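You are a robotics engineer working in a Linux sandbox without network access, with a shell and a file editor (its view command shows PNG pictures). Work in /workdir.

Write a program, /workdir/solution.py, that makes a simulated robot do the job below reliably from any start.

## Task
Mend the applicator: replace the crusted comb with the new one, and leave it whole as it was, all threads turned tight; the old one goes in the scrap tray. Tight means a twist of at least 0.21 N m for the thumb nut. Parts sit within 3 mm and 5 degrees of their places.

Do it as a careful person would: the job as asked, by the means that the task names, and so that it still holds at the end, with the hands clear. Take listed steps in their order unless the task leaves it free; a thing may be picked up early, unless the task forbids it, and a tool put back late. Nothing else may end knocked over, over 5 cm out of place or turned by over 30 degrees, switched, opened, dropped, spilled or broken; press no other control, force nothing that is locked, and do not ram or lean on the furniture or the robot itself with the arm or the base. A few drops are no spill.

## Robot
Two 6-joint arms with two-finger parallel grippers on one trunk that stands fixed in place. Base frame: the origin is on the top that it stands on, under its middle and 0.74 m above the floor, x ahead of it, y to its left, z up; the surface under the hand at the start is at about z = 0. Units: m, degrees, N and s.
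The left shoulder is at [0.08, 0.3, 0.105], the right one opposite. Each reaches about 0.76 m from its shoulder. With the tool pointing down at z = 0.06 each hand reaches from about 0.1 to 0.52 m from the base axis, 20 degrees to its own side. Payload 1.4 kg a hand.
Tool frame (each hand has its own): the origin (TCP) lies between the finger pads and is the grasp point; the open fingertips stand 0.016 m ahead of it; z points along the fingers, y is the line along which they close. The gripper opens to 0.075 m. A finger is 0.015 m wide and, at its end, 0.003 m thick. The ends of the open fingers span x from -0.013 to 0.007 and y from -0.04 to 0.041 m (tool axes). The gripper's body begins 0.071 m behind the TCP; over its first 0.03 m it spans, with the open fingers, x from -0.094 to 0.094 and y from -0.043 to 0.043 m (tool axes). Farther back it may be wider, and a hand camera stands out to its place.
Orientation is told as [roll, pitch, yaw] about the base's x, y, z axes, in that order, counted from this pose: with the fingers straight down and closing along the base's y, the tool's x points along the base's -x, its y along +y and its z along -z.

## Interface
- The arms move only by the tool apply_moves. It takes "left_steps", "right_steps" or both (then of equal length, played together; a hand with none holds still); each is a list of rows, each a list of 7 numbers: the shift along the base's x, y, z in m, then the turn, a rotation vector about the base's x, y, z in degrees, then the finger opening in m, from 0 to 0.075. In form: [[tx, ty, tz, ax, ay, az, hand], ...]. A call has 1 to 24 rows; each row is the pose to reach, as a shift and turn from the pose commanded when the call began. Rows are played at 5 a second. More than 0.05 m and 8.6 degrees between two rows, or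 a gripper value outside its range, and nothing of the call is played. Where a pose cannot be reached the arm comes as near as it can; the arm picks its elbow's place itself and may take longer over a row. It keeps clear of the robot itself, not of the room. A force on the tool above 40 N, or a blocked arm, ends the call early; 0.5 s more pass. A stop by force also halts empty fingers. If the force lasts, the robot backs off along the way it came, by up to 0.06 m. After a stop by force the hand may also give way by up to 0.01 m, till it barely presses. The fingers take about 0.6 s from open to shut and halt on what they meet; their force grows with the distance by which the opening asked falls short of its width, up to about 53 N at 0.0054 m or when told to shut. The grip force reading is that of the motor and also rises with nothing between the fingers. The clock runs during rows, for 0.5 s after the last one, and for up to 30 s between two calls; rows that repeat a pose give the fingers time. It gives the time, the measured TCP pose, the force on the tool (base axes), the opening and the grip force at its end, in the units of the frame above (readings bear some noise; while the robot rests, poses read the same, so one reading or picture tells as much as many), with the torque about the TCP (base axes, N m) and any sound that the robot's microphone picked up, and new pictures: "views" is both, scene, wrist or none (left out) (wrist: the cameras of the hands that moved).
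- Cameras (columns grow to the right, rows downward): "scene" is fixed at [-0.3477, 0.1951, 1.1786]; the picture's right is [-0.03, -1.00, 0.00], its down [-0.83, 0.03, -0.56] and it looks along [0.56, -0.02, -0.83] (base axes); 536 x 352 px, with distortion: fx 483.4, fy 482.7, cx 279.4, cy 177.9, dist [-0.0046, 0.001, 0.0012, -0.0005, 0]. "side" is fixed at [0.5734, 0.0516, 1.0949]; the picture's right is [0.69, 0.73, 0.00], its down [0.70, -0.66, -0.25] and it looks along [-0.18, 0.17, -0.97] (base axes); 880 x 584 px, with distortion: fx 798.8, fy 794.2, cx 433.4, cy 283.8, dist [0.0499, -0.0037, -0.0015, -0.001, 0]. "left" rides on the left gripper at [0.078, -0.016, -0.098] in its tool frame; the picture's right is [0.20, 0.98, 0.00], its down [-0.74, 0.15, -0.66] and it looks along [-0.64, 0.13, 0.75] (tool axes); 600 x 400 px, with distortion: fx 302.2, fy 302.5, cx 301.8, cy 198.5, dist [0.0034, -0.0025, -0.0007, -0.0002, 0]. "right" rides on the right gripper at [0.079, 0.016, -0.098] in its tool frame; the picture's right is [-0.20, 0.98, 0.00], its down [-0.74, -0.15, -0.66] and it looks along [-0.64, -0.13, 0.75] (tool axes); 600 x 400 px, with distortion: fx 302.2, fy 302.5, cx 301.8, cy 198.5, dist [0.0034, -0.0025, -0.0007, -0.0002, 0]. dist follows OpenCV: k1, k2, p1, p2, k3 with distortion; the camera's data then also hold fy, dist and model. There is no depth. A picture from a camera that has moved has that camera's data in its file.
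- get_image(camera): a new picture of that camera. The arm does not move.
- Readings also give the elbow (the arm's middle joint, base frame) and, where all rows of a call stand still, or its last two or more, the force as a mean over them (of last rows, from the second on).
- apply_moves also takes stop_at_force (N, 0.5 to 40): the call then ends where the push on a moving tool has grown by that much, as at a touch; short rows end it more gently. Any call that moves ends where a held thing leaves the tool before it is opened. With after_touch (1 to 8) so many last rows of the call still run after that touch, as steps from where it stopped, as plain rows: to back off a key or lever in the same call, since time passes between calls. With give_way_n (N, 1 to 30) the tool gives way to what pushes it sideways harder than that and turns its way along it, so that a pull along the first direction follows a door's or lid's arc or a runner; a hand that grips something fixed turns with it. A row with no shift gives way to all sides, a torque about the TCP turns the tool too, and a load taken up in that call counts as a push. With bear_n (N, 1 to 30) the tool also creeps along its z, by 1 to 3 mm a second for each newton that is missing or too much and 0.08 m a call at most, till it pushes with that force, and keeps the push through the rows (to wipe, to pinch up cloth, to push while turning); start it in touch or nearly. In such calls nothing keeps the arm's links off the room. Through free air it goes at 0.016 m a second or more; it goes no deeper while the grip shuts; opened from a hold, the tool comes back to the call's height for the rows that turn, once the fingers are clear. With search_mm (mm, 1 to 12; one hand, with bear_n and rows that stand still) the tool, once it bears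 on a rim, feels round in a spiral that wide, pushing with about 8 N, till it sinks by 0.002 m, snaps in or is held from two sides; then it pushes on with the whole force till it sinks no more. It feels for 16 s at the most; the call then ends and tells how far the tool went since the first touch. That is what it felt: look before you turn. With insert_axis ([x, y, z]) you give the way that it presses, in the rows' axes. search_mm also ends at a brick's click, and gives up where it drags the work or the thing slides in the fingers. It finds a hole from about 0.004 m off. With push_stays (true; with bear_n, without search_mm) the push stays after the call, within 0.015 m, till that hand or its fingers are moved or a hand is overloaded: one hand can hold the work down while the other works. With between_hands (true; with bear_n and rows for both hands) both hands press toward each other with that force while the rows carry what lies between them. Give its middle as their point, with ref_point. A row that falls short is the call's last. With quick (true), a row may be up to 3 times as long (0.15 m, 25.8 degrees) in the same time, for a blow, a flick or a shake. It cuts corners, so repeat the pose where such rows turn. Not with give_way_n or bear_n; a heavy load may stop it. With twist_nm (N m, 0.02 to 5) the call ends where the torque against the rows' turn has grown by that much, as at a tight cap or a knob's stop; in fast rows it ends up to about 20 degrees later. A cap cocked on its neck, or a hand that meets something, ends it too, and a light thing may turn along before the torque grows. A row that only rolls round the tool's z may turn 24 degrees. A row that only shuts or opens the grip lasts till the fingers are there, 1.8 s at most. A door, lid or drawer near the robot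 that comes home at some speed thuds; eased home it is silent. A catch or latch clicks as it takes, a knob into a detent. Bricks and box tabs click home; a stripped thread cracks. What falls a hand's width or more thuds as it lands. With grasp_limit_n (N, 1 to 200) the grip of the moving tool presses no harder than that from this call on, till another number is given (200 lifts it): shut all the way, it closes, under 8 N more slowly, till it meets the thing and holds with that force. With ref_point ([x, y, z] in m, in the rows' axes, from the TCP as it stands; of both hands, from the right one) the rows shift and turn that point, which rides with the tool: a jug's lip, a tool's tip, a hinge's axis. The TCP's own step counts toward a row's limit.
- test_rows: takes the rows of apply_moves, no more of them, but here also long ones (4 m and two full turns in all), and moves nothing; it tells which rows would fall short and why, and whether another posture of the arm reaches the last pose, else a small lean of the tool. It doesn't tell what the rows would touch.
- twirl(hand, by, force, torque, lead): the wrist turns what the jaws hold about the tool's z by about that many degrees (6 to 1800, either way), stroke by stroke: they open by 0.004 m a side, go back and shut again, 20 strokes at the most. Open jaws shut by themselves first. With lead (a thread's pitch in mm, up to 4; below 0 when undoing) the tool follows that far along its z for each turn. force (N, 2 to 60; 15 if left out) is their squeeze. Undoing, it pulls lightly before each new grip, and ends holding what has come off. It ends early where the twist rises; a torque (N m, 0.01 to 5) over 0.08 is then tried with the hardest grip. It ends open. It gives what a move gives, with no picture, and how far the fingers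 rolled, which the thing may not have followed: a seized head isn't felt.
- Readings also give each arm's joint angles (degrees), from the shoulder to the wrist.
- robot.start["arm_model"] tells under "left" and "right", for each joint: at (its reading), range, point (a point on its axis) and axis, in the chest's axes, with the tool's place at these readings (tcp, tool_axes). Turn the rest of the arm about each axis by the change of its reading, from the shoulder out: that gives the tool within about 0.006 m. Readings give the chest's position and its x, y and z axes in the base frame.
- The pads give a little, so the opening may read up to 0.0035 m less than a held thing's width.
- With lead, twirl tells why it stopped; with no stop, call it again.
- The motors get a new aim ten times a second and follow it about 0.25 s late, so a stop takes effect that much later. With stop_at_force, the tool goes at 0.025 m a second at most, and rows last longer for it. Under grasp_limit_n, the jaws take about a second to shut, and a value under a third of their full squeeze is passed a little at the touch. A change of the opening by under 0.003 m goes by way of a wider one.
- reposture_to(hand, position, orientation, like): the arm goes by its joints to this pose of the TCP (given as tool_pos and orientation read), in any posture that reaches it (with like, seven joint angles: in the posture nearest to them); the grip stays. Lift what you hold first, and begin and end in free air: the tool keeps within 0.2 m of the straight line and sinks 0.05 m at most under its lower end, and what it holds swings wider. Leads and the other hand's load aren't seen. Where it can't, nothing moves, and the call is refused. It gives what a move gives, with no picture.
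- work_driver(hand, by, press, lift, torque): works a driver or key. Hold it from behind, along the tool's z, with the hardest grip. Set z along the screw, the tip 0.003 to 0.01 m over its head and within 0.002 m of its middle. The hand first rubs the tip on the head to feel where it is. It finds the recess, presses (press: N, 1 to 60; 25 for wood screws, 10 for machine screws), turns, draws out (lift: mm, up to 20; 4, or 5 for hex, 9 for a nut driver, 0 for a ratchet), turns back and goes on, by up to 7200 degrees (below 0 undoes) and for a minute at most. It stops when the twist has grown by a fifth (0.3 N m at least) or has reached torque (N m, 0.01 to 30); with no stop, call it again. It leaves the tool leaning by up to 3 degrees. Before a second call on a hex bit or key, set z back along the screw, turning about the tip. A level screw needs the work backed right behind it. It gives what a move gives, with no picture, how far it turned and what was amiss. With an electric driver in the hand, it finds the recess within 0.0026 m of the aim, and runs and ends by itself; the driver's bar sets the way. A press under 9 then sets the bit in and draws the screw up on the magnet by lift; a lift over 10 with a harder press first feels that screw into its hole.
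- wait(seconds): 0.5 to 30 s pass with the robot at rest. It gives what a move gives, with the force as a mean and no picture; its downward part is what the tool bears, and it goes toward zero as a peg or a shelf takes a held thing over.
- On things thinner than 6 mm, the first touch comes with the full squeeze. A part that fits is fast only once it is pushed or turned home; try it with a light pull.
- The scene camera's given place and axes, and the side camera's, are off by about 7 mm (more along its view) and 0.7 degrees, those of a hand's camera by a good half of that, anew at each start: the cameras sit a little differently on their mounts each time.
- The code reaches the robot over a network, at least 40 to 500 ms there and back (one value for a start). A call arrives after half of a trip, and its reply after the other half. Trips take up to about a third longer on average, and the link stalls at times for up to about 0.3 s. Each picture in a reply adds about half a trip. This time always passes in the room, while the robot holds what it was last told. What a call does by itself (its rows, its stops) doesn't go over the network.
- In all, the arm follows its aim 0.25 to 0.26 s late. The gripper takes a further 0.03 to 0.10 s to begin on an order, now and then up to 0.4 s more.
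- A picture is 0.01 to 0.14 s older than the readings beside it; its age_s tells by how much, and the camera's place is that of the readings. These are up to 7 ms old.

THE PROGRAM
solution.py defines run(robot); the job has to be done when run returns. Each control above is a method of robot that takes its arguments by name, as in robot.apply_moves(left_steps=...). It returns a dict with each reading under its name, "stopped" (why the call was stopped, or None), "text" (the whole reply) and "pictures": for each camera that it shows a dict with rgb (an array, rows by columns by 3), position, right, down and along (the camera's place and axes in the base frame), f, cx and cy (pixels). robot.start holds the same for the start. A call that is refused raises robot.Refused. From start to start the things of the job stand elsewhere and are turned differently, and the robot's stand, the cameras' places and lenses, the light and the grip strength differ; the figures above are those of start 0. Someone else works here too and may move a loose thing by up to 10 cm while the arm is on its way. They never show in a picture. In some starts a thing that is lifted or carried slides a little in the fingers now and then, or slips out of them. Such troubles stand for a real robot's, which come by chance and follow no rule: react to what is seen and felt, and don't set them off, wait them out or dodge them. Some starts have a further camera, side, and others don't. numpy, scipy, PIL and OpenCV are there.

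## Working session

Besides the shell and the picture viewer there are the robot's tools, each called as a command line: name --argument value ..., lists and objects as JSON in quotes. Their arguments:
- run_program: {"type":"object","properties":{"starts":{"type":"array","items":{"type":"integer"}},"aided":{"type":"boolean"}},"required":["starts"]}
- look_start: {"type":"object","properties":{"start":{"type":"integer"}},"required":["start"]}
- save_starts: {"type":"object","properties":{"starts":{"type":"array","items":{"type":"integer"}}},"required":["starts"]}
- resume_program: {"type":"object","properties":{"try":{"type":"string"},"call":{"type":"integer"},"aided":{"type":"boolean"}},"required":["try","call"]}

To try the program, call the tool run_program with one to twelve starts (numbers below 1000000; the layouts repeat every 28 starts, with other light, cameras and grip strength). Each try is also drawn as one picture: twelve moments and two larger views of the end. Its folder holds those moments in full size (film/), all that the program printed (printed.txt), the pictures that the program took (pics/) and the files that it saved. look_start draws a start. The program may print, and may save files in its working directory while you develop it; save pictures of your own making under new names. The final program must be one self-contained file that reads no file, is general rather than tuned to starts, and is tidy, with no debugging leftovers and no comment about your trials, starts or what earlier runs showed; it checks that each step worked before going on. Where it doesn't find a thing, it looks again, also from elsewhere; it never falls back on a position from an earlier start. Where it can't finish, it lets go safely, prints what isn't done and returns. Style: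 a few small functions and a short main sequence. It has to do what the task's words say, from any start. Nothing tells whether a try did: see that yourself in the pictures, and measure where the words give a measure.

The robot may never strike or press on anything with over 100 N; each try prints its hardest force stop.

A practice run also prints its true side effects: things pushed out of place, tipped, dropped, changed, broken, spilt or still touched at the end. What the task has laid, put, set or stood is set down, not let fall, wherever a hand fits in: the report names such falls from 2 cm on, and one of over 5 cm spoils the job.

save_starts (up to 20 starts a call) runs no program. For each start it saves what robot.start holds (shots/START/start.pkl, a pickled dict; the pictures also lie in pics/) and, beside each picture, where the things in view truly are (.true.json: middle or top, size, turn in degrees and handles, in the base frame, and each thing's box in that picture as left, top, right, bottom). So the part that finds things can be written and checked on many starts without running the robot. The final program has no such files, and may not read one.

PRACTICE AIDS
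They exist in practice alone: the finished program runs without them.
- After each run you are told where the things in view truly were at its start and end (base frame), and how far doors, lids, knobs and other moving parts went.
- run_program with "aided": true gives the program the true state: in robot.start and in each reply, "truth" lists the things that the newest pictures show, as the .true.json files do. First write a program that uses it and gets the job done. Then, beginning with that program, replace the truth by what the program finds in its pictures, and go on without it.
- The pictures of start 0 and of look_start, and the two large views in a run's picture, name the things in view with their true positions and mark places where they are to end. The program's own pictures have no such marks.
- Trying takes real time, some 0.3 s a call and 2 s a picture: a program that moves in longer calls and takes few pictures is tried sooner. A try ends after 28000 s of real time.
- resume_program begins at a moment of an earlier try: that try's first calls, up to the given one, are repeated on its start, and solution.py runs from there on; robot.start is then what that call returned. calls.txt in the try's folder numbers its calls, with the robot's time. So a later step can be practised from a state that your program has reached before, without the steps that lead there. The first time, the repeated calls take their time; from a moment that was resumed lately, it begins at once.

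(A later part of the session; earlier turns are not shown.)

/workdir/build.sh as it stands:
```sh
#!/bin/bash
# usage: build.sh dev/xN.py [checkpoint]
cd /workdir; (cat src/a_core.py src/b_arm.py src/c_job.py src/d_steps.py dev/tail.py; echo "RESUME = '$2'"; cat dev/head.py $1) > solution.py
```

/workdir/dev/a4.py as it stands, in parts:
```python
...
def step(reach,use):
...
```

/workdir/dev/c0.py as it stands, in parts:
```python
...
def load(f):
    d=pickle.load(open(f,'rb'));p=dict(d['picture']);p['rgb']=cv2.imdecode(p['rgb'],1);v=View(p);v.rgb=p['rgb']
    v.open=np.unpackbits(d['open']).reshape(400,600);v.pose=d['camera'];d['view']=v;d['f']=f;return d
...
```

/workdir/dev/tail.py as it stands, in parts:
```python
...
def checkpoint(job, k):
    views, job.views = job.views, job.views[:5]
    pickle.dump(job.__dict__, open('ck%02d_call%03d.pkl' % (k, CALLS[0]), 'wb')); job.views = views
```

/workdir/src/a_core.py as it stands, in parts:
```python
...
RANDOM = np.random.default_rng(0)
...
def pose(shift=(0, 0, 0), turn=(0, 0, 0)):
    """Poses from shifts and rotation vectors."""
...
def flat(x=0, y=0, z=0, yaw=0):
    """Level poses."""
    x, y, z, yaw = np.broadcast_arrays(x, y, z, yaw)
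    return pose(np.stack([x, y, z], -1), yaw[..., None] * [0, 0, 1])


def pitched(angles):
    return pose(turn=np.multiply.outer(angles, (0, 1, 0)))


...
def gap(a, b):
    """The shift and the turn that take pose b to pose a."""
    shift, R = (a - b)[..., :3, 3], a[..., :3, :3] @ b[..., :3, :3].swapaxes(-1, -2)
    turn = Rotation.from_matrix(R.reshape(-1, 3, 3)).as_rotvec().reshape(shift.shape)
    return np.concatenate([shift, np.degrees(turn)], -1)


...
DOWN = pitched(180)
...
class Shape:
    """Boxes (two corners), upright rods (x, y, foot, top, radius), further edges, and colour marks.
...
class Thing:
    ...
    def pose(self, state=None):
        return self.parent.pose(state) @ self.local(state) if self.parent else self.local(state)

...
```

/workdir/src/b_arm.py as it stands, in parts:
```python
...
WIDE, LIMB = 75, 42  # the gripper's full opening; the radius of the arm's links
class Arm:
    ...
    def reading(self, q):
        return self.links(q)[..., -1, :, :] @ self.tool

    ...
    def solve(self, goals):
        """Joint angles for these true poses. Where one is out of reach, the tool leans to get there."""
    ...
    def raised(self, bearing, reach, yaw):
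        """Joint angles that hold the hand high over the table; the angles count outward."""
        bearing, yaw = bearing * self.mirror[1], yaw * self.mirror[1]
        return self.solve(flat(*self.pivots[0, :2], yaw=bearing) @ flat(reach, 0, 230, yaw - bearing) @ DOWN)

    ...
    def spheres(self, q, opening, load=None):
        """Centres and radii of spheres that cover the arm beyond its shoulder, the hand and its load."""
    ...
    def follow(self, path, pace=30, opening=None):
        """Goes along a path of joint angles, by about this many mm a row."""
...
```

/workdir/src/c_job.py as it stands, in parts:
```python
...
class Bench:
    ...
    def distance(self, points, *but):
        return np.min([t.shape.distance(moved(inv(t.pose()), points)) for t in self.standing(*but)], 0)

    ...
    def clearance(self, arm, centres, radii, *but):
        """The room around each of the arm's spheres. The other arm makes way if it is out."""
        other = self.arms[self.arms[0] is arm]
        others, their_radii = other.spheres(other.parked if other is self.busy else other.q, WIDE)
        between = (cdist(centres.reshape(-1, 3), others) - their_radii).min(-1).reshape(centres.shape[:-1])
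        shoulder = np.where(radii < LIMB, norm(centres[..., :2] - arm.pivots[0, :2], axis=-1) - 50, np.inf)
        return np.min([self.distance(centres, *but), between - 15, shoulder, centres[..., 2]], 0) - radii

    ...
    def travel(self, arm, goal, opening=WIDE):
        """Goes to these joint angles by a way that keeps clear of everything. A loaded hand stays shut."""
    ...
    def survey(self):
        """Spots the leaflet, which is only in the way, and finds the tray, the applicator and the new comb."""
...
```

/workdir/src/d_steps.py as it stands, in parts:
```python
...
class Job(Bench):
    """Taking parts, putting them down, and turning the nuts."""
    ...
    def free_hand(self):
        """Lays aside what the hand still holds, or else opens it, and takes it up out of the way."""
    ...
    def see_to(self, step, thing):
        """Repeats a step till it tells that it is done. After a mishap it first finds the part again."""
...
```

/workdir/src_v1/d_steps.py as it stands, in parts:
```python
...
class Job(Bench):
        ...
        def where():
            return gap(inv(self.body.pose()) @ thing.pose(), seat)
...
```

```bash
cd /workdir; cat dev/tail.py dev/head.py dev/x2.py dev/x7.py dev/sum.py dev/sub.py lg.sh dev/c3.py dev/c2.py dev/fake2.py dev/fakes.sh; ls runs | tail -20
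```

```text
# ================================================================ development hooks
import pickle, time, os
np.set_printoptions(suppress=True, linewidth=200, precision=1)
LOGF = open('log.txt', 'w'); CALLS = [0]; PICS = [0]; LASTTRUTH = [None]; BENCH = [None]; T0 = time.time(); SIMT = [0]
def log(*a): print('%3d %5.0f' % (CALLS[0], SIMT[0]), *a, file=LOGF, flush=True)
class Spy:
    def __init__(s, robot): s.r = robot; s.start = robot.start; s.Refused = robot.Refused
    def __getstate__(s): return {}
    def apply_moves(s, **k): CALLS[0] += 1; r = s.r.apply_moves(**k); SIMT[0] = r['t']; return r
    def wait(s, **k): CALLS[0] += 1; return s.r.wait(**k)
    def get_image(s, **k):
        CALLS[0] += 1; r = s.r.get_image(**k); LASTTRUTH[0] = r.get('truth'); return r
def wrap(cls, name):
    def deco(f):
        old = getattr(cls, name); setattr(cls, name, lambda *a, **k: f(old, *a, **k))
    return deco
@wrap(View, '__init__')
def _(old, s, p): old(s, p); s.picture = p; s.call = CALLS[0]
View.__getstate__ = lambda s: (s.picture, s.pose, s.open)
def _set(s, st): s.__init__(st[0]); s.pose, s.open = st[1:]
View.__setstate__ = _set
@wrap(Arm, 'play')
def _(old, s, aims, *a, **k):
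    import sys
    err = None
    try: old(s, aims, *a, **k)
    except Failed as e: err = e
    r = s.reply; h = s.side
    f = sys._getframe(2); names = []
    while f and len(names) < 3:
        if f.f_code.co_name not in ('follow', '_', '<lambda>'): names.append(f.f_code.co_name)
        f = f.f_back
    log(h[0], '<'.join(names), len(aims), 'at', s.pose()[:3, 3], 'err', gap(s.read, aims[-1]), 'F', r[h + '_force'], 'Mz', r[h + '_moment'][2], 'w %.1f' % s.width, r[h + '_finger_force'], 'j', s.q[3:], k or '', r['stopped'] or '',
        {k: v for k, v in r.items() if not k.startswith(('left_', 'right_', 'left joints', 'right joints', 'chest', 't', 'pictures', 'stopped'))} or '')
    if any(w in r['text'] for w in ('sound', 'heard', 'crack', 'thud', 'microphone')): log('SOUND', [x for x in r['text'].split('\n') if any(w in x for w in ('sound', 'heard', 'crack', 'thud', 'microphone'))])
    if err: raise err
@wrap(EdgeFit, 'best')
def _(old, s):
    t = time.process_time(); before = s.belief.mean.copy(); r = old(s); v = s.view
    state = r[2] if r[2] is not None else before
    th = s.things[0]; arm = s.camera.parent
    if th.doubt is TUMBLED: return r
    d = gap(inv(arm.pose(state)) @ th.pose(state), inv(arm.pose(before)) @ th.pose(before))
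    edges = s.visible(state); n = sum(map(len, edges))
    log('   fit', th.name, len(s.things), 'n', n, 'merit %.0f share %.2f' % r[:2], 'change', d, 'local', gap(th.local(state) @ (DOWN if th.parent else pose()), pose()) if th.name != 'fingers' else state[s.camera.slot], 'off', state[arm.offsets], '%.1fs' % (time.process_time() - t))
    if not hasattr(v, 'im'): v.im = cv2.resize(v.picture['rgb'][..., ::-1], None, fx=2, fy=2, interpolation=cv2.INTER_CUBIC)
    if n:
        for u in s.project(edges, state): cv2.circle(v.im, tuple(np.round(((u + .5) * 2 - .5) * 16).astype(int).tolist()), 14, (0, 255, 255) if r[1] > .42 else (255, 0, 255), -1, cv2.LINE_AA, 4)
    cv2.imwrite('fit%03d.jpg' % v.call, v.im)
    return r
def traced(cls, *names):
    for name in names:
        def f(old, s, *a, name=name, **k):
            log('>', name, *[x.name for x in a if isinstance(x, Thing)]); t = time.process_time()
            try: return old(s, *a, **k)
            except Failed as e: log('!! FAILED', name, e); raise
        if hasattr(cls, name): wrap(cls, name)(f)
traced(Bench, 'find', 'recognise')
traced(Job, 'reach_for', 'take', 'unscrew', 'set_down', 'lower_on_studs', 'screw_down', 'free_hand', 'plan', 'take_off', 'scrap', 'put_on', 'find_again')
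def shown(cls, name, f):
    def g(old, s, *a, **k): r = old(s, *a, **k); log('   ' + name.upper(), f(s, r, *a)); return r
    wrap(cls, name)(g)
shown(Job, 'twist', lambda s, r, *a: round(r, 2))
shown(EdgeFit, 'share', lambda s, r: (s.things[0].name, round(r, 2)))
shown(View, 'share_of', lambda s, r, c, p: (c, len(p), round(r, 2)))
shown(Bench, 'spot', lambda s, r, t, v, *a: (t.name, len(v), round(r[0], 2), r[1] is not None and gap(r[1], pose())))
shown(Job, 'find_again', lambda s, r, t: (t.name, t.middle(), 'tilt', tilt_of(t.pose()).round(), t.doubt[2], [(u['centre'], u['tilt']) for u in LASTTRUTH[0] or () if u['name'][-3:] == t.name[-3:]]))
@wrap(Bench, 'look')
def _(old, s, arm, thing=None):
    try: return old(s, arm, thing)
    finally:
        t = arm.held or thing
        if DATA and hasattr(arm, 'last'):
            p = dict(arm.last.picture); p['rgb'] = cv2.imencode('.png', p['rgb'])[1]
            pickle.dump(dict(picture=p, open=np.packbits(arm.last.open), camera=arm.camera.pose(), tool=arm.pose(), read=arm.read, q=arm.q, width=arm.width, truth=LASTTRUTH[0], held=arm.held and arm.held.name, thing=thing and thing.name,
                things={u.name: (u.pose(), getattr(u.parent, 'name', u.parent and 'arm')) for u in s.things if u.rest is not None}), open('data%03d.pkl' % CALLS[0], 'wb'))
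        if LASTTRUTH[0] and hasattr(s, 'A'):
            mine = inv(s.body.pose()) @ t.pose(); out = []
            for u in LASTTRUTH[0]:
                if u['name'][-3:] == t.name[-3:] and (u['name'] == t.name or t.shape is NUT):
                    T = inv(s.A) @ flat(*(1000 * np.array(u['centre'])), u['yaw']) @ flat(0, 6 * (t.shape is COMB), -500 * u['size'][2]); out.append((norm((T - mine)[:3, 3]), T, u['tilt']))
            if out:
                _, T, tilt = min(out, key=lambda o: o[0]); log('   TRUTH', t.name, T[:3, 3], yaw_of(T).round(), tilt, 'mine', mine[:3, 3], yaw_of(mine).round(1))
DATA = False
@wrap(Arm, 'view')
def _(old, s, *a): s.last = old(s, *a); return s.last
def checkpoint(job, k):
    views, job.views = job.views, job.views[:5]
    pickle.dump(job.__dict__, open('ck%02d_call%03d.pkl' % (k, CALLS[0]), 'wb')); job.views = views

import sys, types
_m = types.ModuleType('sol'); sys.modules['sol'] = _m
for _c in (Arm, Belief, Thing, View, Shape, Spy): _c.__module__ = 'sol'; setattr(_m, _c.__name__, _c)
def named(n): return globals()[n]
named.__module__ = 'sol'; _m.named = named
_names = {id(globals()[n]): n for n in 'BODY FITTING COMB BAR NUT TRAY LEAFLET'.split()}
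Shape.__reduce_ex__ = lambda s, p: (named, (_names[id(s)],)) if id(s) in _names else object.__reduce_ex__(s, p)
def begin(robot):
    spy = Spy(robot)
    if RESUME:
        job = Job.__new__(Job); job.__dict__ = pickle.load(open(RESUME, 'rb')); job.robot = spy
        for a in job.arms: a.robot = spy
        CALLS[0] = int(RESUME[-7:-4]); return job, int(RESUME[-14:-12])
    job = Job(spy)
    for u in robot.start.get('truth', ()):
        if u['name'] == 'clamp bar': job.A = flat(*(1000 * np.array(u['centre'][:2])), 0, u['yaw'])
    return job, 0
def _fix(t, st):
    t.__dict__ = st
    for d in (SPOTTED, LAID, SEATED, THREADED, TUMBLED, ASKEW):
        if isinstance(t.doubt, list) and t.doubt == d: t.doubt = d
Thing.__setstate__ = _fix
def run(robot):
    import traceback
    try: main(*begin(robot))
    except Exception as e: log(traceback.format_exc()); print('FAIL', repr(e)[:150])
def steps(job):
    return [(job.take_off, t) for t in (*job.nuts, job.bar)] + [(job.scrap, job.old)] + [(job.put_on, t) for t in (job.new, job.bar, *job.nuts[::-1])]
def main(job, first):
    if not first: job.survey(); job.see_to(job.lay_ready, job.new)
    for k, step in enumerate(steps(job), 1):
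        if k >= first: checkpoint(job, k); log('=== STEP', k); job.see_to(*step)
    job.travel(job.busy, job.busy.parked)
def steps(job):
    return [(job.take_off, t) for t in (*job.nuts, job.bar)] + [(job.scrap, job.old)] + [(job.put_on, t) for t in (job.new, job.bar, *job.nuts[::-1])]
def main(job, first):
    if not first: job.survey(); job.see_to(job.lay_ready, job.new)
    for k, step in enumerate(steps(job), 1):
        if k >= first: checkpoint(job, k); log('=== STEP', k); job.see_to(*step)
    job.travel(job.busy, job.busy.parked)
DROPPED = set(); STEP = [0]; LUCK = np.random.default_rng(); _ck = checkpoint
def checkpoint(job, k): STEP[0] = k; _ck(job, k)
@wrap(Arm, 'play')
def _(old, s, aims, *a, **k):
    if s.held and len(aims) >= 7 and norm(gap(aims[0], aims[-1])[:2]) > 30 and STEP[0] not in DROPPED:
        DROPPED.add(STEP[0])
        if LUCK.random() < .5:
            n = LUCK.integers(1, len(aims) - 1); log('INJECTED DROP', s.held.name, n, len(aims))
            old(s, [*aims[:n + 2], aims[n + 1], aims[n + 1]], [0] * n + [s.width + 12] * 3 + [0]); raise Failed('dropped')
    return old(s, aims, *a, **k)
import sys,re,glob,collections,numpy as np
for f in sorted(glob.glob(f'runs/{sys.argv[1]}_start*/log.txt'),key=lambda s:int(re.search(r'start(\d+)',s)[1])):
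    L=open(f).read().split('\n');out=[];last=None;sh=collections.defaultdict(list);pk=0
    for l in L:
        if '=== STEP' in l: out.append('|%s'%l.split()[-1])
        m=re.match(r' *(\d+) +\d+ !! FAILED (\w+) (.*)',l)
        if m and (m[1],m[3])!=last: last=(m[1],m[3]);out.append(f'{m[1]}:{m[2][:8]}:'+re.sub(r'the | is not|stopped in row.*?: |; the comm.*','',m[3])[:26])
        m=re.search(r'TWIST (.*)',l)
        if m: out.append('tw'+m[1])
        if 'slide<lower_on_studs' in l and 'settle' not in l: out.append('p')
        m=re.search(r"SHARE(?:_OF)? \('(.*?)', .*?([\d.]+)\)*$",l)
        if m: sh[m[1][-4:]].append(float(m[2]))
    print(f.split('/')[1],' '.join(out)[:int(sys.argv[2]) if sys.argv[2:] else 400].replace('p p','pp'),'\n    shares',' '.join('%s %.2f/%.2f'%(k,min(v),np.median(v)) for k,v in sh.items()))
def sub(path, *pairs):
    s=open(path).read()
    for a,b in pairs:
        assert s.count(a)==1,(path,a,s.count(a))
        s=s.replace(a,b)
    open(path,'w').write(s)
#!/bin/bash
# lg.sh run_start from to [width]
awk -v a=$2 -v b=$3 '$1>=a && $1<=b' /workdir/runs/$1/log.txt | /workdir/sl.sh ${4:-150}
import sys,glob,os
os.makedirs('tmp/x',exist_ok=True);src=open('solution.py').read();ck=os.path.abspath(glob.glob(sys.argv[1])[0]);os.chdir('tmp/x');exec(src)
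job=Job.__new__(Job);job.__dict__=pickle.load(open(ck,'rb'))
exec(sys.stdin.read())
__name__='x';exec(open('dev/c0.py').read())
S={'applicator':BODY,'crusted comb':COMB,'new comb':COMB,'clamp bar':BAR,'first nut':NUT,'second nut':NUT,'fitting':FITTING}
import copy
for pat in sys.argv[1:]:
  out=[]
  for d in dataset(pat):
    if not d['held'] or 'nut' not in d['held']:continue
    B,cam,T=setup(d,S);h=T[d['held']];v=d['view']
    EdgeFit(v,cam,[t for t in T.values() if t is not h],list(T.values())).apply()
    u=min([u for u in d['truth'] if u['name'][-3:]=='nut'],key=lambda u:norm(np.array(u['centre'])*1000-h.pose()[:3,3]));z=1000*u['centre'][2]-9
    row=[]
    for r in (14.45,14.7):
      h.shape=Shape(rods=[(0,0,6.9,17.8,r),(0,0,0,6.9,8)],edges=[ring(0,0,17.8,4.4)])
      for un in (0,1):
        w=copy.copy(v)
        if un:w.open=np.ones_like(v.open)
        m,share,state,cov=EdgeFit(w,cam,[h],[h]).best();L=inv(T['applicator'].pose(state))@h.pose(state);row+=[L[2,3]-z]
    out.append(row)
  out=np.array(out);print(pat);print(out.T.round(1))
# kinematic stand-in for the robot: shows start pictures only
import pickle,sys,os,time
src=open('solution.py').read();os.makedirs('tmp/fake'+sys.argv[1],exist_ok=True)
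start=pickle.load(open(f'shots/{sys.argv[1]}/start.pkl','rb'));os.chdir('tmp/fake'+sys.argv[1]);exec(src)
class Fake:
    class Refused(Exception):pass
    def __init__(s):
        s.start=start;s.arms={h:Arm(s,h,Belief()) for h in('left','right')};s.rep={k:v for k,v in start.items() if k not in('arm_model','pictures')}
    def apply_moves(s,**k):
        for h,a in s.arms.items():
            if h+'_steps' in k:
                rows=np.array(k[h+'_steps']);assert len(rows)<=24;r=rows[-1];T=pose(a.aim[:3,3]+r[:3]*1000,r[3:6])@pose(-a.aim[:3,3])@a.aim;a.aim=T;q=a.solve(T);T=a.reading(q)
                s.rep={**s.rep,h+'_tool_pos':T[:3,3]/1000,h+'_orientation':Rotation.from_matrix((T@DOWN)[:3,:3]).as_euler('xyz',degrees=True),h+'_opening':r[6],h+'_joint angles':np.insert(q,2,0),'t':s.rep['t']+.2*len(rows)+.7}
        return s.rep
    def get_image(s,camera):return {'pictures':start['pictures']}
import json
th={}
for c in start['pictures']: th.update({t['name']:t for t in json.load(open(f'../../shots/{sys.argv[1]}/pics/000_{c}.true.json'))['things']})
def tp(n):return flat(*(1000*np.array(th[n]['centre'][:2])),0,th[n]['yaw'])
def find(s,t,views=()):
    t.put(None,tp({'applicator':'clamp bar'}.get(t.name,t.name))@flat(y=6*(t.shape is COMB)),SPOTTED);s.travel(*s.viewpoint(t),WIDE)
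Bench.find=find;Bench.look=lambda s,a,t=None:s.frames[a];View.share_of=lambda *a:1;Job.twist=lambda *a:1;Job.screw_down=lambda s,a,n:s.tight.append(n);Bench.holds=staticmethod(lambda a,t:True)
t=time.time()
job=Job(Spy(Fake()));job.survey();exec(sys.stdin.read())
for s in "$@"; do python dev/fake.py $s 2>&1 | tail -1 | cut -c1-100 | tr '\n' ' '; echo "start $s: set_downs $(grep -c '> set_down' tmp/fake$s/log.txt) right $(grep -c '[0-9] r ' tmp/fake$s/log.txt) $(grep FAILED tmp/fake$s/log.txt | head -2 | tr '\n' ';')"; done
018_start5
018_start6
018_start7
019_start0
019_start14
019_start17
019_start2
019_start21
019_start26
019_start6
019_start7
020_start14
021_start1
021_start10
021_start12
021_start24
021_start3
021_start4
021_start8
021_start9
```

```bash
cd /workdir; cat > src/e_main.py <<'E'

    def withdraw(self):
        with suppress(Failed):
            self.free_hand()
        with suppress(Failed):
            self.travel(self.busy, self.busy.parked)


def run(robot):
    job = Job(robot)
    steps = [(job.lay_ready, job.new), *((job.take_off, part) for part in (*job.nuts, job.bar)), (job.scrap, job.old),
             *((job.put_on, part) for part in (job.new, job.bar, *job.nuts[::-1]))]
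    try:
        job.survey()
        while steps:
            job.see_to(*steps[0])
            del steps[0]
    except Failed as failure:
        print(f'Stopped: {failure}. Not done:', ', '.join(f'{part.name}: {step.__name__}' for step, part in steps))
    job.withdraw()
E
cat > pure.sh <<'E'
#!/bin/bash
cd /workdir; cat src/a_core.py src/b_arm.py src/c_job.py src/d_steps.py src/e_main.py > solution.py; python -c "import solution"
E
chmod +x pure.sh; ./pure.sh; python dev/sum.py 021 900
```

```text
021_start1 |1 55:set_down:dropped 92:take_off:no hand can get at first n 95:recognis:arm was blocked 110:reach_fo:first nut where it was 205:take_off:no hand can get at first n |2 223:unscrew:there is no room to turn s 232:reach_fo:second nut where it was 268:reach_fo:second nut where it was 327:reach_fo:second nut where it was 338:reach_fo:second nut where it was 348:reach_fo:second nut where it was 371:reach_fo:second nut where it was 381:reach_fo:second nut where it was |3 411:reach_fo:clamp bar where it was 428:take_off:no hand can get at clamp b 494:take_off:no hand can get at clamp b 518:take_off:no hand can get at clamp b 556:reach_fo:clamp bar where it was 579:take_off:no hand can get at clamp b 640:reach_fo:clamp bar where it was 698:reach_fo:clamp bar where it was 739:recognis:arm fell short 752:reach_fo:arm was blocked 850:find:clamp bar was not found 897:take:fingers missed clamp bar 91 
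    shares rass 0.05/1.00  nut 0.51/0.65 able 0.65/0.65 dark 0.46/0.70  bar 0.48/0.53
021_start3 |1 57:set_down:dropped 74:reach_fo:first nut where it was 152:set_down:held thing left tool |2 228:set_down:dropped 239:reach_fo:second nut where it was |3 |4 366:set_down:dropped |5 p |6 436:lower_on:dropped p |7 484:lower_on:dropped p tw0.44 |8 621:lower_on:dropped 631:reach_fo:first nut where it was 642:reach_fo:first nut where it was 653:reach_fo:first nut where it was 664:reach_fo:first nut where it was 674:reach_fo:first nut where it was 685:reach_fo:first nut where it was 695:reach_fo:first nut where it was 705:reach_fo:first nut where it was 716:reach_fo:first nut where it was 726:reach_fo:first nut where it was 736:reach_fo:first nut where it was 746:reach_fo:first nut where it was |job.see_to(*step) 
    shares rass 0.46/1.00  nut 0.50/0.64 able 1.00/1.00 dark 0.94/0.97  bar 0.64/0.72 grey 0.69/0.86 comb 0.67/0.81 red 0.60/0.80 tray 0.90/0.90 ange 0.77/0.87
021_start4 |1 |2 106:set_down:dropped |3 166:set_down:dropped |4 |5 pp pp p |6 245:lower_on:dropped p |7 295:lower_on:dropped 334:reach_fo:arm fell short 349:reach_fo:arm fell short 367:reach_fo:arm fell short 387:reach_fo:arm fell short 406:reach_fo:arm fell short 416:recognis:arm fell short 463:recognis:arm was blocked 464:recognis:arm was blocked 469:recognis:arm was blocked 470:recognis:arm was blocked 489:find:second nut was not found 591:find:second nut was not found 626:recognis:arm fell short 628:recognis:arm fell short 635:recognis:arm fell short p 775:screw_do:fingers missed second nut tw0.48 |8 808:reach_fo:first nut where it was 827:recognis:arm was blocked 832:recognis:arm was blocked (forearm o 833:recognis:arm was blocked (forearm o 838:recognis:force on tool passed its l 839:recognis:force on tool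 passed its l 844:recognis:arm was blocked (forearm o 845:recognis:arm was blocked (f 
    shares rass 0.85/1.00  nut 0.51/0.66 able 1.00/1.00 dark 0.94/0.95  bar 0.65/0.70 grey 0.73/0.85 comb 0.70/0.82 red 0.82/0.91 tray 0.82/0.82 ange 0.71/0.75
021_start8 |1 |2 |3 123:set_down:dropped 140:take_off:no hand can get at clamp b 147:take_off:no hand can get at clamp b 186:reach_fo:clamp bar where it was 193:take_off:no hand can get at clamp b 214:recognis:arm fell short 225:take_off:no hand can get at clamp b 232:take_off:no hand can get at clamp b 249:take_off:no hand can get at clamp b 256:take_off:no hand can get at clamp b 263:take_off:no hand can get at clamp b |4 281:set_down:dropped 377:find:crusted comb was not found 422:scrap:no hand can get at crusted 507:scrap:no hand can get at crusted 560:recognis:force on tool passed its l 603:find:crusted comb was not found 699:find:crusted comb was not found 727:reach_fo:crusted comb where it was 799:recognis:arm fell short 817:find:crusted comb was not found 887:take:fingers missed crusted com 980:find:crusted comb was not found 1088:reach_fo:crusted comb where it was 1109:reach_fo:crusted com 
    shares rass 1.00/1.00  nut 0.59/0.68 able 1.00/1.00 dark 0.97/1.00  bar 0.59/0.61 grey 0.51/0.72 comb 0.46/0.61
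021_start9 |1 |2 109:set_down:dropped 159:set_down:arm fell short |3 202:set_down:dropped |4 239:set_down:dropped 259:take:fingers missed crusted com 278:take:fingers missed crusted com 307:take:fingers missed crusted com 329:take:fingers missed crusted com 368:reach_fo:force on tool passed its l 391:take:fingers missed crusted com 410:take:fingers missed crusted com 430:take:fingers missed crusted com 466:take:fingers missed crusted com 497:take:fingers missed crusted com 530:take:fingers missed crusted com 574:take:force on tool passed its l 607:take:fingers missed crusted com |job.see_to(*step) 
    shares rass 0.79/1.00  nut 0.56/0.68 able 1.00/1.00 dark 0.91/0.93  bar 0.65/0.80 grey 0.68/0.93 comb 0.44/0.61
021_start10 |1 |2 106:set_down:dropped |3 182:set_down:dropped |4 202:set_down:dropped |5 pp |6 p |7 p tw0.5 |8 p tw0.6 
    shares rass 1.00/1.00  nut 0.47/0.65 able 0.99/0.99 dark 0.94/0.99  bar 0.62/0.73 grey 0.71/0.84 comb 0.65/0.75 red 0.61/0.80 tray 0.60/0.60 ange 0.67/0.87
021_start12 |1 |2 |3 139:set_down:held thing left tool 156:take_off:no hand can get at clamp b |4 210:set_down:dropped 245:take:fingers missed crusted com 271:reach_fo:crusted comb where it was 296:recognis:arm fell short 339:reach_fo:crusted comb where it was 356:recognis:force on tool passed its l 384:reach_fo:crusted comb where it was 423:reach_fo:crusted comb where it was 442:take:fingers missed crusted com 491:reach_fo:crusted comb where it was 586:reach_fo:crusted comb where it was 615:take:fingers missed crusted com 649:reach_fo:crusted comb where it was 677:reach_fo:crusted comb where it was 719:reach_fo:crusted comb where it was 742:take:fingers missed crusted com |job.see_to(*step) 
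    shares ange 0.95/1.00 comb 0.43/0.54 able 0.97/1.00 rass 1.00/1.00  nut 0.57/0.68 dark 0.93/1.00  bar 0.68/0.76 grey 0.66/0.86
021_start24 12:reach_fo:new comb where it was |1 83:set_down:dropped 95:reach_fo:first nut where it was 108:reach_fo:first nut where it was 171:set_down:arm fell short |2 226:set_down:dropped 270:set_down:force on tool passed its l |3 291:set_down:dropped |4 312:set_down:dropped |5 p |6 p |7 p tw0.5 |8 520:lower_on:dropped 530:reach_fo:first nut where it was 540:reach_fo:first nut where it was 549:reach_fo:first nut where it was pp tw0.44 
    shares ange 0.58/0.89 comb 0.66/0.76 able 1.00/1.00 rass 0.46/1.00  nut 0.43/0.68 dark 0.94/0.97  bar 0.53/0.63 grey 0.66/0.81 red 0.68/0.84 tray 0.80/0.80
```

run_program --starts '[41,43]'

```text
start 41: the program ran to its end; ended at 721 s after 465 calls; force stops 0; side effects: none; picture: runs/022_start41/film.png
truly, at the start (base frame, m): new comb middle [0.21, -0.151, 0.011], turned 110.0 degrees; clamp bar middle [0.32, 0.2, 0.066], turned -90.0 degrees; thumb nut middle [0.32, 0.27, 0.081], turned -90.0 degrees; thumb nut middle [0.32, 0.13, 0.081], turned -90.0 degrees; crusted comb middle [0.314, 0.2, 0.066], turned -90.0 degrees; comb scrap top [0.305, 0.52, 0.004], turned -90.0 degrees; applicator leaflet middle [0.578, 0.103, 0.133], turned -107.0 degrees; scrap tray middle [0.305, 0.52, 0.015], turned -90.0 degrees; duct tape middle [0.67, -0.3, 0.024], turned -90.0 degrees
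truly, at the end (base frame, m): new comb middle [0.315, 0.2, 0.066], turned -90.0 degrees; clamp bar middle [0.321, 0.2, 0.066], turned 90.0 degrees; thumb nut middle [0.32, 0.27, 0.081], turned -75.0 degrees; thumb nut middle [0.32, 0.13, 0.081], turned 26.0 degrees; crusted comb middle [0.307, 0.521, 0.015], turned 90.0 degrees; comb scrap top [0.305, 0.52, 0.004], turned -90.0 degrees; scrap tray middle [0.305, 0.52, 0.015], turned -90.0 degrees; duct tape middle [0.67, -0.3, 0.024], turned -90.0 degrees; applicator leaflet middle [0.578, 0.103, 0.133], turned -107.0 degrees

start 43: the program ran to its end; ended at 1206 s after 372 calls; force stops 0; side effects: none; picture: runs/022_start43/film.png
truly, at the start (base frame, m): new comb middle [0.279, 0.329, 0.011], turned -143.0 degrees; clamp bar middle [0.368, 0.127, 0.066], turned -135.0 degrees; thumb nut middle [0.417, 0.177, 0.081], turned -135.0 degrees; thumb nut middle [0.318, 0.078, 0.081], turned -135.0 degrees; crusted comb middle [0.363, 0.132, 0.066], turned -135.0 degrees; comb scrap top [0.583, 0.364, 0.004], turned -135.0 degrees; duct tape middle [0.262, -0.474, 0.024], turned -135.0 degrees; scrap tray middle [0.583, 0.364, 0.015], turned -135.0 degrees; applicator leaflet middle [0.519, -0.155, 0.133], turned -138.0 degrees
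truly, at the end (base frame, m): new comb middle [0.363, 0.131, 0.066], turned -135.0 degrees; clamp bar middle [0.367, 0.128, 0.066], turned 45.0 degrees; thumb nut middle [0.275, 0.226, 0.009], turned 59.0 degrees; thumb nut middle [0.084, 0.019, 0.009], turned -69.0 degrees; crusted comb middle [0.591, 0.37, 0.015], turned 44.0 degrees; comb scrap top [0.583, 0.364, 0.004], turned -135.0 degrees; duct tape middle [0.262, -0.474, 0.024], turned -135.0 degrees; applicator leaflet middle [0.519, -0.155, 0.133], turned -138.0 degrees; scrap tray middle [0.583, 0.364, 0.015], turned -135.0 degrees
Stopped: the arm fell short. Not done: second nut: put_on, first nut: put_on
```

```bash
cd /workdir; cp solution.py tmp/sol022.py; ls runs/022_start43 | head; tail -150 runs/022_start43/calls.txt | cut -c1-200 | grep -v get_image | head -70
```

```text
calls.txt
film
film.png
pics
printed.txt
solution.py
224 569.6 s apply_moves
226 572.0 s apply_moves
227 573.2 s apply_moves
228 574.4 s apply_moves
229 575.5 s apply_moves
231 577.8 s apply_moves
232 579.0 s apply_moves
234 581.1 s apply_moves
235 582.8 s apply_moves
236 584.9 s apply_moves
238 591.8 s apply_moves
240 594.5 s apply_moves
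241 595.6 s apply_moves
242 596.8 s apply_moves
243 597.9 s apply_moves
245 600.2 s apply_moves
246 602.9 s apply_moves
248 606.1 s apply_moves
250 608.7 s apply_moves
251 610.4 s apply_moves
252 613.4 s apply_moves
255 618.7 s apply_moves
257 622.2 s apply_moves
258 625.6 s apply_moves
260 629.3 s apply_moves
262 635.0 s apply_moves
263 639.1 s apply_moves
265 661.0 s apply_moves
267 663.2 s apply_moves
268 664.4 s apply_moves
269 665.6 s apply_moves
270 666.8 s apply_moves
272 669.1 s apply_moves
273 670.2 s apply_moves
275 672.2 s apply_moves
276 673.3 s apply_moves
277 674.6 s apply_moves
278 676.8 s apply_moves
280 678.5 s apply_moves
281 680.8 s apply_moves
282 682.5 s apply_moves
284 689.0 s apply_moves
286 693.9 s apply_moves
288 727.7 s apply_moves
289 730.0 s apply_moves
290 735.5 s apply_moves
292 738.3 s apply_moves
294 743.0 s apply_moves
296 775.6 s apply_moves
297 777.3 s apply_moves
298 781.9 s apply_moves
300 784.6 s apply_moves
302 789.7 s apply_moves
304 823.0 s apply_moves
306 825.4 s apply_moves
307 827.7 s apply_moves
308 830.3 s apply_moves
310 834.5 s apply_moves
312 837.0 s apply_moves
314 871.6 s apply_moves
315 874.0 s apply_moves
316 876.6 s apply_moves
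318 880.8 s apply_moves
320 883.8 s apply_moves
322 919.0 s apply_moves
323 921.4 s apply_moves
324 924.0 s apply_moves
326 928.7 s apply_moves
328 933.9 s apply_moves
330 966.7 s apply_moves
```

View /workdir/runs/022_start43/film.png

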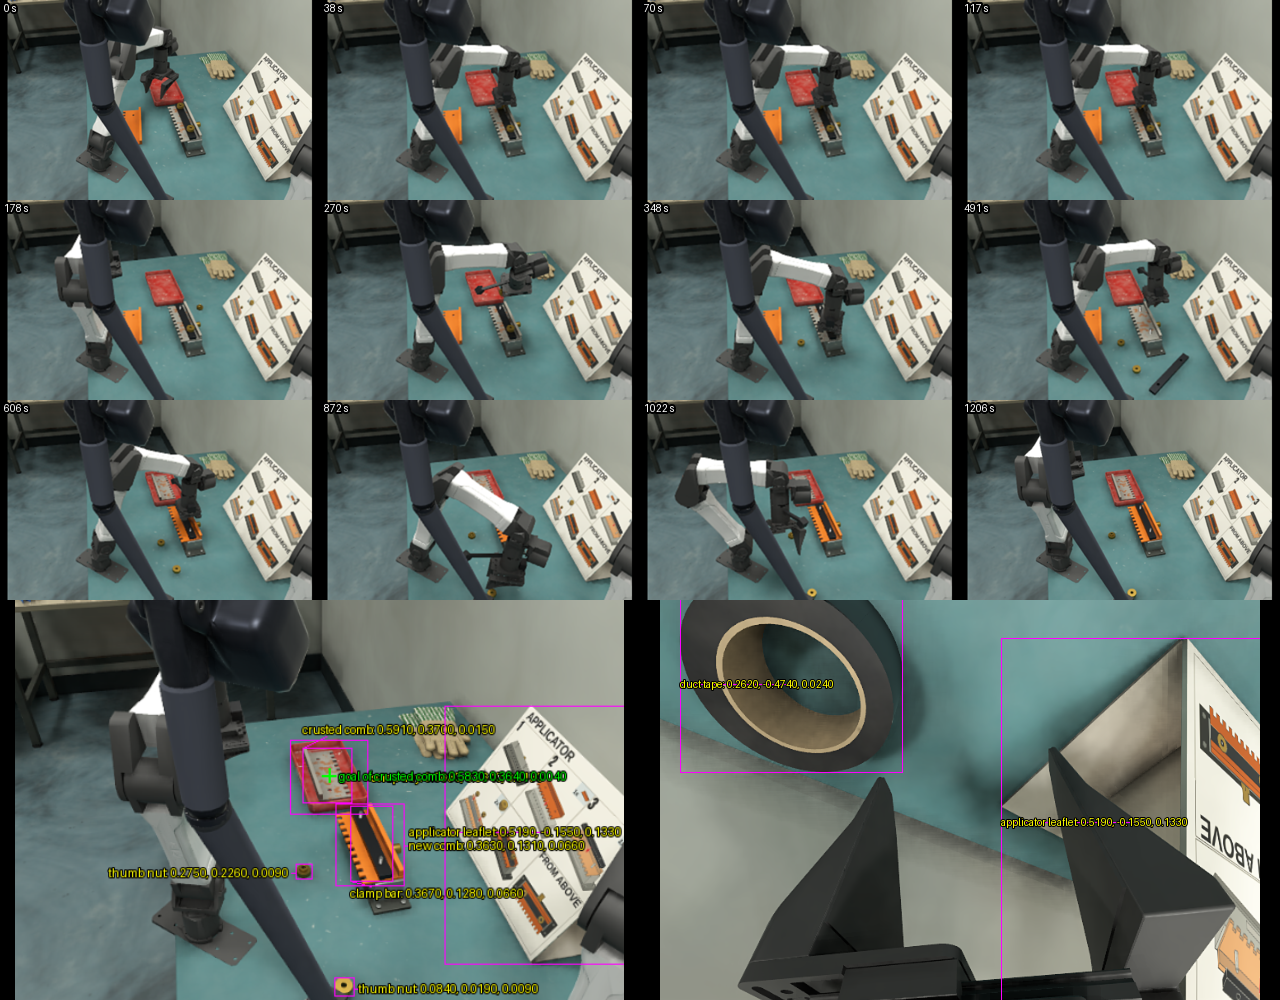

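```bash
cd /workdir; grep -l test_rows dev/*.py runs/*/solution.py | head; grep -h -o "'left hand.*" runs/0{18,19,21}_*/log.txt | sed 's/[0-9.]\+/N/g' | sort | uniq -c | sort -rn | head -20 | cut -c1-420
```

```text
dev/e3.py
runs/010_start2/solution.py
runs/010_start7/solution.py
      4 'left hand out of reach, approached as far as the arm can': 'row N (row N: joint N at its end (N is at the shoulder); short by N m and N degrees)', 'stops so far': N}
      3 'left hand out of reach, approached as far as the arm can': 'row N (row N: the arm is stretched; short by N m and N degrees)', 'stops so far': N}
      2 'left hand out of reach, approached as far as the arm can': 'row N (row N: the arm would meet the other arm; short by N m and N degrees)'}
      2 'left hand out of reach, approached as far as the arm can': 'row N (row N: joint N at its end (N is at the shoulder); short by N m and N degrees)'}
      2 'left hand out of reach, approached as far as the arm can': 'row N (row N: joint N at its end (N is at the shoulder); short by N m and N degrees)', 'stops so far': 'N, the hardest at N N'}
      1 'left hand out of reach, approached as far as the arm can': 'row N (row N: the arm is stretched; short by N m and N degrees)', 'stops so far': 'N, the hardest at N N'}
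      1 'left hand out of reach, approached as far as the arm can': "row N (row N: the arm would meet the robot's body; short by N m and N degrees)"}
      1 'left hand out of reach, approached as far as the arm can': "row N (row N: the arm can't take that pose from this posture; short by N m and N degrees)"}
```

```bash
cd /workdir; cat dev/e3.py | cut -c1-260; cat runs/010_start2/printed.txt | head -20 | cut -c1-600; ls runs/010_start2; grep -h "'left hand.*" runs/021_*/log.txt | sed "s/ err.*'left hand out of reach, approached as far as the arm can'//" | cut -c1-220
```

```text
import io,contextlib
def main(robot):
  out=[]
  with contextlib.redirect_stdout(io.StringIO()):
    L=Abs(robot,'left');rng=np.random.default_rng(0)
    T0=pose([.33,.2,.125],rz(-90)@DOWN);L.to(pose([.3,.3,.14],DOWN));L.to(T0)
    def err(T):return '%4.1f %4.1f %4.1f %4.1f|'%(*((L.p-T[:3,3])*1000),show(pose(R=L.R@T[:3,:3].T))[5])
    for mode in('hold','gain','dither'):
      for i in range(3):
        T=pose(rng.uniform(-.012,.012,3))@T0@pose(R=rz(rng.uniform(-3,3)));L.to(T);s=mode+' '+err(T)
        for k in range({'hold':3,'gain':6,'dither':3}[mode]):
            if mode=='hold':L.play([T]*4)
            else:
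                g=.7 if mode=='gain' else (k>0)*.8
                d=T[:3,3]-L.p;w=Rot.from_matrix(T[:3,:3]@L.R.T).as_rotvec(degrees=True);C=pose(L.C[:3,3]+g*d,rv(g*w)@L.C[:3,:3])
                L.play([C] if mode=='gain' else [pose(np.array([.8,.8,1])*a*.001)@C@pose(R=rz(a*.25)) for a in(4,-3.3,2.6,-2,1.3,-.7,0)])
            s+=err(T)
        out.append(s)
  print('\n'.join(out))
  print(robot.test_rows(left_steps=[[0,0,.1,0,0,0,.05]]));print(robot.test_rows(left_steps=[[0,0,.0,0,0,0,.05]]));print(robot.test_rows(left_steps=[[-.3,-.15,.0,0,0,0,.05]]))
hold -0.7  1.0  1.6 -0.1|-0.9  1.1  1.7 -0.1|-0.9  1.1  1.6 -0.1|-0.9  1.1  1.6 -0.1|
hold -0.6 -0.7 -3.1 -0.0|-0.1 -0.0 -3.2 -0.0|-0.1 -0.0 -3.1 -0.0|-0.1  0.1 -3.1 -0.0|
hold  0.5  0.2 -2.3 -0.2| 0.4 -0.0 -1.2 -0.1| 0.4 -0.0 -1.2 -0.1| 0.4 -0.0 -1.2 -0.1|
gain -1.4  1.4 -0.5  0.1| 0.0 -0.0 -0.3  0.1| 0.9 -0.7  0.3 -0.1| 0.9 -0.8  0.5 -0.1| 1.2 -0.5  0.6  0.1|-0.5  0.3 -1.2  0.1|-0.8  1.5 -0.5  0.2|
gain -0.5 -0.8 -1.6  0.2|-0.6  0.6 -0.8 -0.1|-0.4  0.2 -0.8 -0.1| 0.6  0.2  0.4 -0.2| 0.7 -0.2  1.2 -0.1|-0.6  0.3  0.9  0.0| 0.1  0.6  0.6 -0.1|
gain  2.1 -0.2 -0.8  0.1| 0.6  0.3 -0.7  0.3| 0.1 -0.4 -0.1 -0.2| 0.1 -0.4 -0.1 -0.1| 0.3  0.3  0.2  0.1| 0.0  0.2  0.1 -0.0|-0.6 -0.6  0.1 -0.1|
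dither -0.4  0.4  1.7  0.1|-0.5  0.9  1.0 -0.0|-0.7 -0.5 -0.6 -0.0| 0.7 -0.3  0.6 -0.0|
dither -1.5 -0.6  0.8 -0.4|-0.3  1.1 -0.5 -0.2|-0.4 -0.8  1.1  0.1| 0.3  0.4 -0.2  0.3|
dither  0.8  1.0 -0.6 -0.3|-1.5  0.4 -0.3 -0.1| 0.6 -0.1  0.1  0.2|-0.2 -0.1  0.7  0.2|
{'stopped': None, 'text': 'left hand would fall short: row 1 (row 1: joint 4 at its end (1 is at the shoulder); short by 0.048 m and 0.0 degrees; no clear posture reaches the last pose from here; it does with the tool turned by [0.0, -15.0, 0.0] degrees about the base axes)', 'left hand would fall short': 'row 1 (row 1: joint 4 at its end (1 is at the shoulder); short by 0.048 m and 0.0 degrees; no clear posture reaches the last pose from here; it does with the tool turned by [0.0, -15.0, 0.0] degrees about the base axes)', 'truth': [{'name': 'new comb', 'centre': [0.321, -0.213, 0.011], 'size
{'stopped': None, 'text': 'every row is in reach', 'every row is in reach': '', 'truth': [{'name': 'new comb', 'centre': [0.321, -0.213, 0.011], 'size': [0.21, 0.08, 0.022], 'yaw': 116.0, 'tilt': 0, 'foot_top_z': [0.0, 0.022]}, {'name': 'clamp bar', 'centre': [0.32, 0.2, 0.066], 'size': [0.21, 0.026, 0.012], 'yaw': -90.0, 'tilt': 0, 'foot_top_z': [0.06, 0.072]}, {'name': 'thumb nut', 'centre': [0.32, 0.27, 0.081], 'size': [0.03, 0.03, 0.018], 'yaw': -90.0, 'tilt': 0, 'foot_top_z': [0.072, 0.09]}, {'name': 'thumb nut', 'centre': [0.32, 0.13, 0.081], 'size': [0.03, 0.03, 0.018], 'yaw': -90.0, 't
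{'stopped': None, 'text': "left hand would fall short: row 1 (row 1: the arm would meet the robot's body; short by 0.034 m and 0.0 degrees; no clear posture reaches the last pose from here; it does with the tool turned by [-1.0, 30.0, 0.0] degrees about the base axes)", 'left hand would fall short': "row 1 (row 1: the arm would meet the robot's body; short by 0.034 m and 0.0 degrees; no clear posture reaches the last pose from here; it does with the tool turned by [-1.0, 30.0, 0.0] degrees about the base axes)", 'truth': [{'name': 'new comb', 'centre': [0.321, -0.213, 0.011], 'size': [0.21, 0.
calls.txt
film
film.png
log.pkl
pics
printed.txt
solution.py
 97   344 l travel<surveys<<genexpr> 25 at [263.4 455.1 245.6]: 'row 12 (row 12: joint 4 at its end (1 is at the shoulder); short by 0.025 m and 6.0 degrees)', 'stops so far': 1}
739  2850 l travel<recognise<f 26 at [575.9 508.1  78.9]: 'row 13 (row 13: the arm is stretched; short by 0.007 m and 4.0 degrees)', 'stops so far': 1}
962  3442 l travel<recognise<f 32 at [627.4 181.7 158. ]: 'row 5 (row 5: joint 3 at its end (1 is at the shoulder); short by 0.009 m and 7.0 degrees)', 'stops so far': 3}
296   605 l travel<recognise<f 42 at [ 165.3 -426.9   94.5]: 'row 19 (row 19: the arm would meet the other arm; short by 0.004 m and 1.0 degrees)'}
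171   427 l slide<rise<release 4 at [196.  208.4  34.1]: "row 2 (row 2: the arm would meet the robot's body; short by 0.008 m and 0.0 degrees)"}
334   836 l travel<reach_for<f 4 at [ -13.7 -212.    83.9]: 'row 4 (row 4: the arm would meet the other arm; short by 0.007 m and 2.0 degrees)'}
464  1376 l travel<recognise<f 17 at [719.5 165.9 355.3]: 'row 2 (row 2: the arm is stretched; short by 0.008 m and 2.0 degrees)', 'stops so far': 2}
626  2204 l travel<recognise<f 41 at [409.3 213.4 162.7]: 'row 13 (row 13: joint 4 at its end (1 is at the shoulder); short by 0.004 m and 4.0 degrees)', 'stops so far': 5}
628  2211 l travel<recognise<f 32 at [723.9 265.7 191.6]: 'row 9 (row 9: the arm is stretched; short by 0.009 m and 4.0 degrees)', 'stops so far': 5}
635  2227 l travel<recognise<f 19 at [377.2   1.3 156.2]: 'row 7 (row 7: joint 6 at its end (1 is at the shoulder); short by 0.031 m and 3.0 degrees)', 'stops so far': 5}
840  2793 l travel<surveys<<genexpr> 21 at [806.6 302.8  65. ]: 'row 1 (row 1: joint 3 at its end (1 is at the shoulder); short by 0.018 m and 5.0 degrees)', 'stops so far': '13, the hardest at 40 N'}
1196  2390 l travel<recognise<f 25 at [698.7 604.8 153.5]: 'row 1 (row 1: the arm is stretched; short by 0.03 m and 1.0 degrees)', 'stops so far': '1, the hardest at 40 N'}
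1212  2428 l travel<recognise<f 7 at [295.8 406.2 218.5]: 'row 3 (row 3: joint 4 at its end (1 is at the shoulder); short by 0.009 m and 1.0 degrees)', 'stops so far': '1, the hardest at 40 N'}
159   386 l grip<release<set_down 1 at [148.1  49.1  25.8]: "row 1 (row 1: the arm can't take that pose from this posture; short by 0.0 m and 3.0 degrees)"}
```

```bash
cd /workdir; cat > dev/x8.py <<'E'
def main(job, first):
    arm = job.worker; out = []; other = job.arms[1]
    arm.follow([arm.q, arm.raised(-25, 260, -25)])
    while len(out) < 1100:
        x, y, z, yaw, lean = RANDOM.uniform([-20, -250, 10, -180, -40], [300, 480, 150, 180, 40])
        goal = flat(x, y, z, yaw) @ pitched(lean) @ DOWN; q = arm.solve(goal)
        if abs(gap(goal, arm.pose(q=q))).max() > .5: continue
        c, r = arm.spheres(q, 43); room = job.clearance(arm, c[r > 8], r[r > 8]).min()
        if not -5 < room < 55: continue
        aims = arm.reading(np.linspace(arm.q, q, 5)[1:])
        rows = np.c_[gap(aims, arm.aim), [43] * 4] / [1000, 1000, 1000, 1, 1, 1, 1000]
        out.append((q, job.robot.r.test_rows(left_steps=rows.tolist())['text']))
    pickle.dump(out, open('tests.pkl', 'wb')); checkpoint(job, 0)
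E
./build.sh dev/x8.py
```

```text
(no output)
```

run_program --starts '[0]' --aided true

```text
start 0: the program ran to its end; ended at 108 s after 1101 calls; force stops 0; side effects: none; picture: runs/023_start0/film.png
truly, at the start (base frame, m): new comb middle [0.201, -0.023, 0.011], turned -119.0 degrees; clamp bar middle [0.403, 0.163, 0.066], turned -135.0 degrees; thumb nut middle [0.453, 0.212, 0.081], turned -135.0 degrees; thumb nut middle [0.354, 0.113, 0.081], turned -135.0 degrees; crusted comb middle [0.399, 0.167, 0.066], turned -135.0 degrees; comb scrap top [0.619, 0.4, 0.004], turned -135.0 degrees; duct tape middle [0.297, -0.438, 0.024], turned -135.0 degrees; applicator leaflet middle [0.527, -0.087, 0.133], turned -144.0 degrees; scrap tray middle [0.619, 0.4, 0.015], turned -135.0 degrees
truly, at the end (base frame, m): new comb middle [0.201, -0.023, 0.011], turned -119.0 degrees; clamp bar middle [0.403, 0.163, 0.066], turned -135.0 degrees; thumb nut middle [0.453, 0.212, 0.081], turned -135.0 degrees; thumb nut middle [0.354, 0.113, 0.081], turned -135.0 degrees; crusted comb middle [0.399, 0.167, 0.066], turned -135.0 degrees; comb scrap top [0.619, 0.4, 0.004], turned -135.0 degrees; duct tape middle [0.297, -0.438, 0.024], turned -135.0 degrees; applicator leaflet middle [0.527, -0.087, 0.133], turned -144.0 degrees; scrap tray middle [0.619, 0.4, 0.015], turned -135.0 degrees
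```

```bash
cd /workdir; python dev/c3.py 'runs/023_start0/ck00*' <<'E'
import re,collections
out=pickle.load(open('/workdir/runs/023_start0/tests.pkl','rb'));arm=job.worker
print(collections.Counter(re.sub(r'[\d.]+','N',t)[:75] for q,t in out).most_common(8))
print([t for q,t in out if 'row 1' in t or 'row 3' in t][:2])
D=[]
for q,t in out:
    c,r=arm.spheres(q,43);o,orr=job.arms[1].spheres(job.arms[1].q,75)
    trunk=(Shape(rods=job.stand.shape.rods).distance(c)-r);sh=np.where(r<LIMB,norm(c[:,:2]-arm.pivots[0,:2],axis=1)-50,999)-r;bt=(cdist(c,o)-orr).min(1)-15-r
    D.append((trunk.min(),sh.min(),bt.min(),'short' in t,'body' in t,trunk.argmin(),sh.argmin()))
D=np.array(D)
for k,n in enumerate(('trunk','shoulder','other')):
    print(n)
    for lo in range(-10,70,10):
        m=(D[:,:3].argmin(1)==k)&(D[:,k]>=lo)&(D[:,k]<lo+10)
        if m.any():print('  ',lo,m.sum(),D[m,3].mean().round(2),D[m,4].mean().round(2),collections.Counter(D[m&(D[:,3]>0),5+min(k,1)].astype(int).tolist()).most_common(5))
E
```

```text
[('every row is in reach', 919), ("left hand would fall short: row N (row N: the arm would meet the robot's bo", 119), ('left hand would fall short: row N (row N: joint N at its end (N is at the s', 34), ("left hand would fall short: row N, N (row N: the arm would meet the robot's", 12), ('left hand would fall short: row N (row N: the arm would meet the other arm;', 12), ('left hand would fall short: row N, N (row N: joint N at its end (N is at th', 2), ('left hand would fall short: row N, N (row N: joint N, N at its end (N is at', 1), ('left hand would fall short: row N (row N: joint N, N at its end (N is at th', 1)]
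['left hand would fall short: row 3, 4 (row 3: joint 4, 6 at its end (1 is at the shoulder); short by 0.053 m and 133.0 degrees; another posture of the arm reaches the last pose)', "left hand would fall short: row 3, 4 (row 3: the arm would meet the robot's body; short by 0.024 m and 13.0 degrees; no clear posture reaches the last pose from here; it does with the tool turned by [10.0, -8.0, 8.0] degrees about the base axes)"]
trunk
   -10 24 0.25 0.25 [(7, 2), (8, 2), (23, 1), (14, 1)]
   0 60 0.22 0.17 [(2, 4), (13, 3), (22, 2), (8, 1), (3, 1)]
   10 56 0.05 0.05 [(10, 1), (13, 1), (2, 1)]
   20 64 0.09 0.09 [(10, 2), (7, 2), (5, 2)]
   30 54 0.07 0.04 [(13, 2), (10, 1), (5, 1)]
   40 38 0.11 0.11 [(13, 1), (11, 1), (21, 1), (22, 1)]
   50 20 0.05 0.05 [(29, 1)]
   60 10 0.0 0.0 []
shoulder
   -10 46 0.57 0.52 [(7, 9), (11, 6), (13, 5), (8, 2), (10, 2)]
   0 67 0.48 0.42 [(13, 9), (7, 7), (8, 5), (11, 5), (10, 3)]
   10 83 0.19 0.14 [(7, 6), (13, 4), (11, 3), (10, 3)]
   20 80 0.28 0.18 [(13, 8), (7, 5), (8, 3), (10, 3), (22, 1)]
   30 94 0.15 0.09 [(8, 4), (13, 4), (11, 3), (7, 2), (10, 1)]
   40 86 0.1 0.03 [(10, 3), (22, 2), (13, 2), (11, 1), (7, 1)]
   50 51 0.1 0.06 [(13, 2), (10, 1), (7, 1), (11, 1)]
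   60 21 0.05 0.0 [(7, 1)]
other
   -10 8 0.62 0.0 [(8, 2), (7, 2), (10, 1)]
   0 10 0.5 0.0 [(11, 2), (7, 2), (8, 1)]
   10 9 0.11 0.0 [(7, 1)]
   20 8 0.25 0.25 [(10, 1), (8, 1)]
   30 11 0.09 0.09 [(13, 1)]
   40 11 0.0 0.0 []
   50 10 0.0 0.0 []
   60 4 0.0 0.0 []
```

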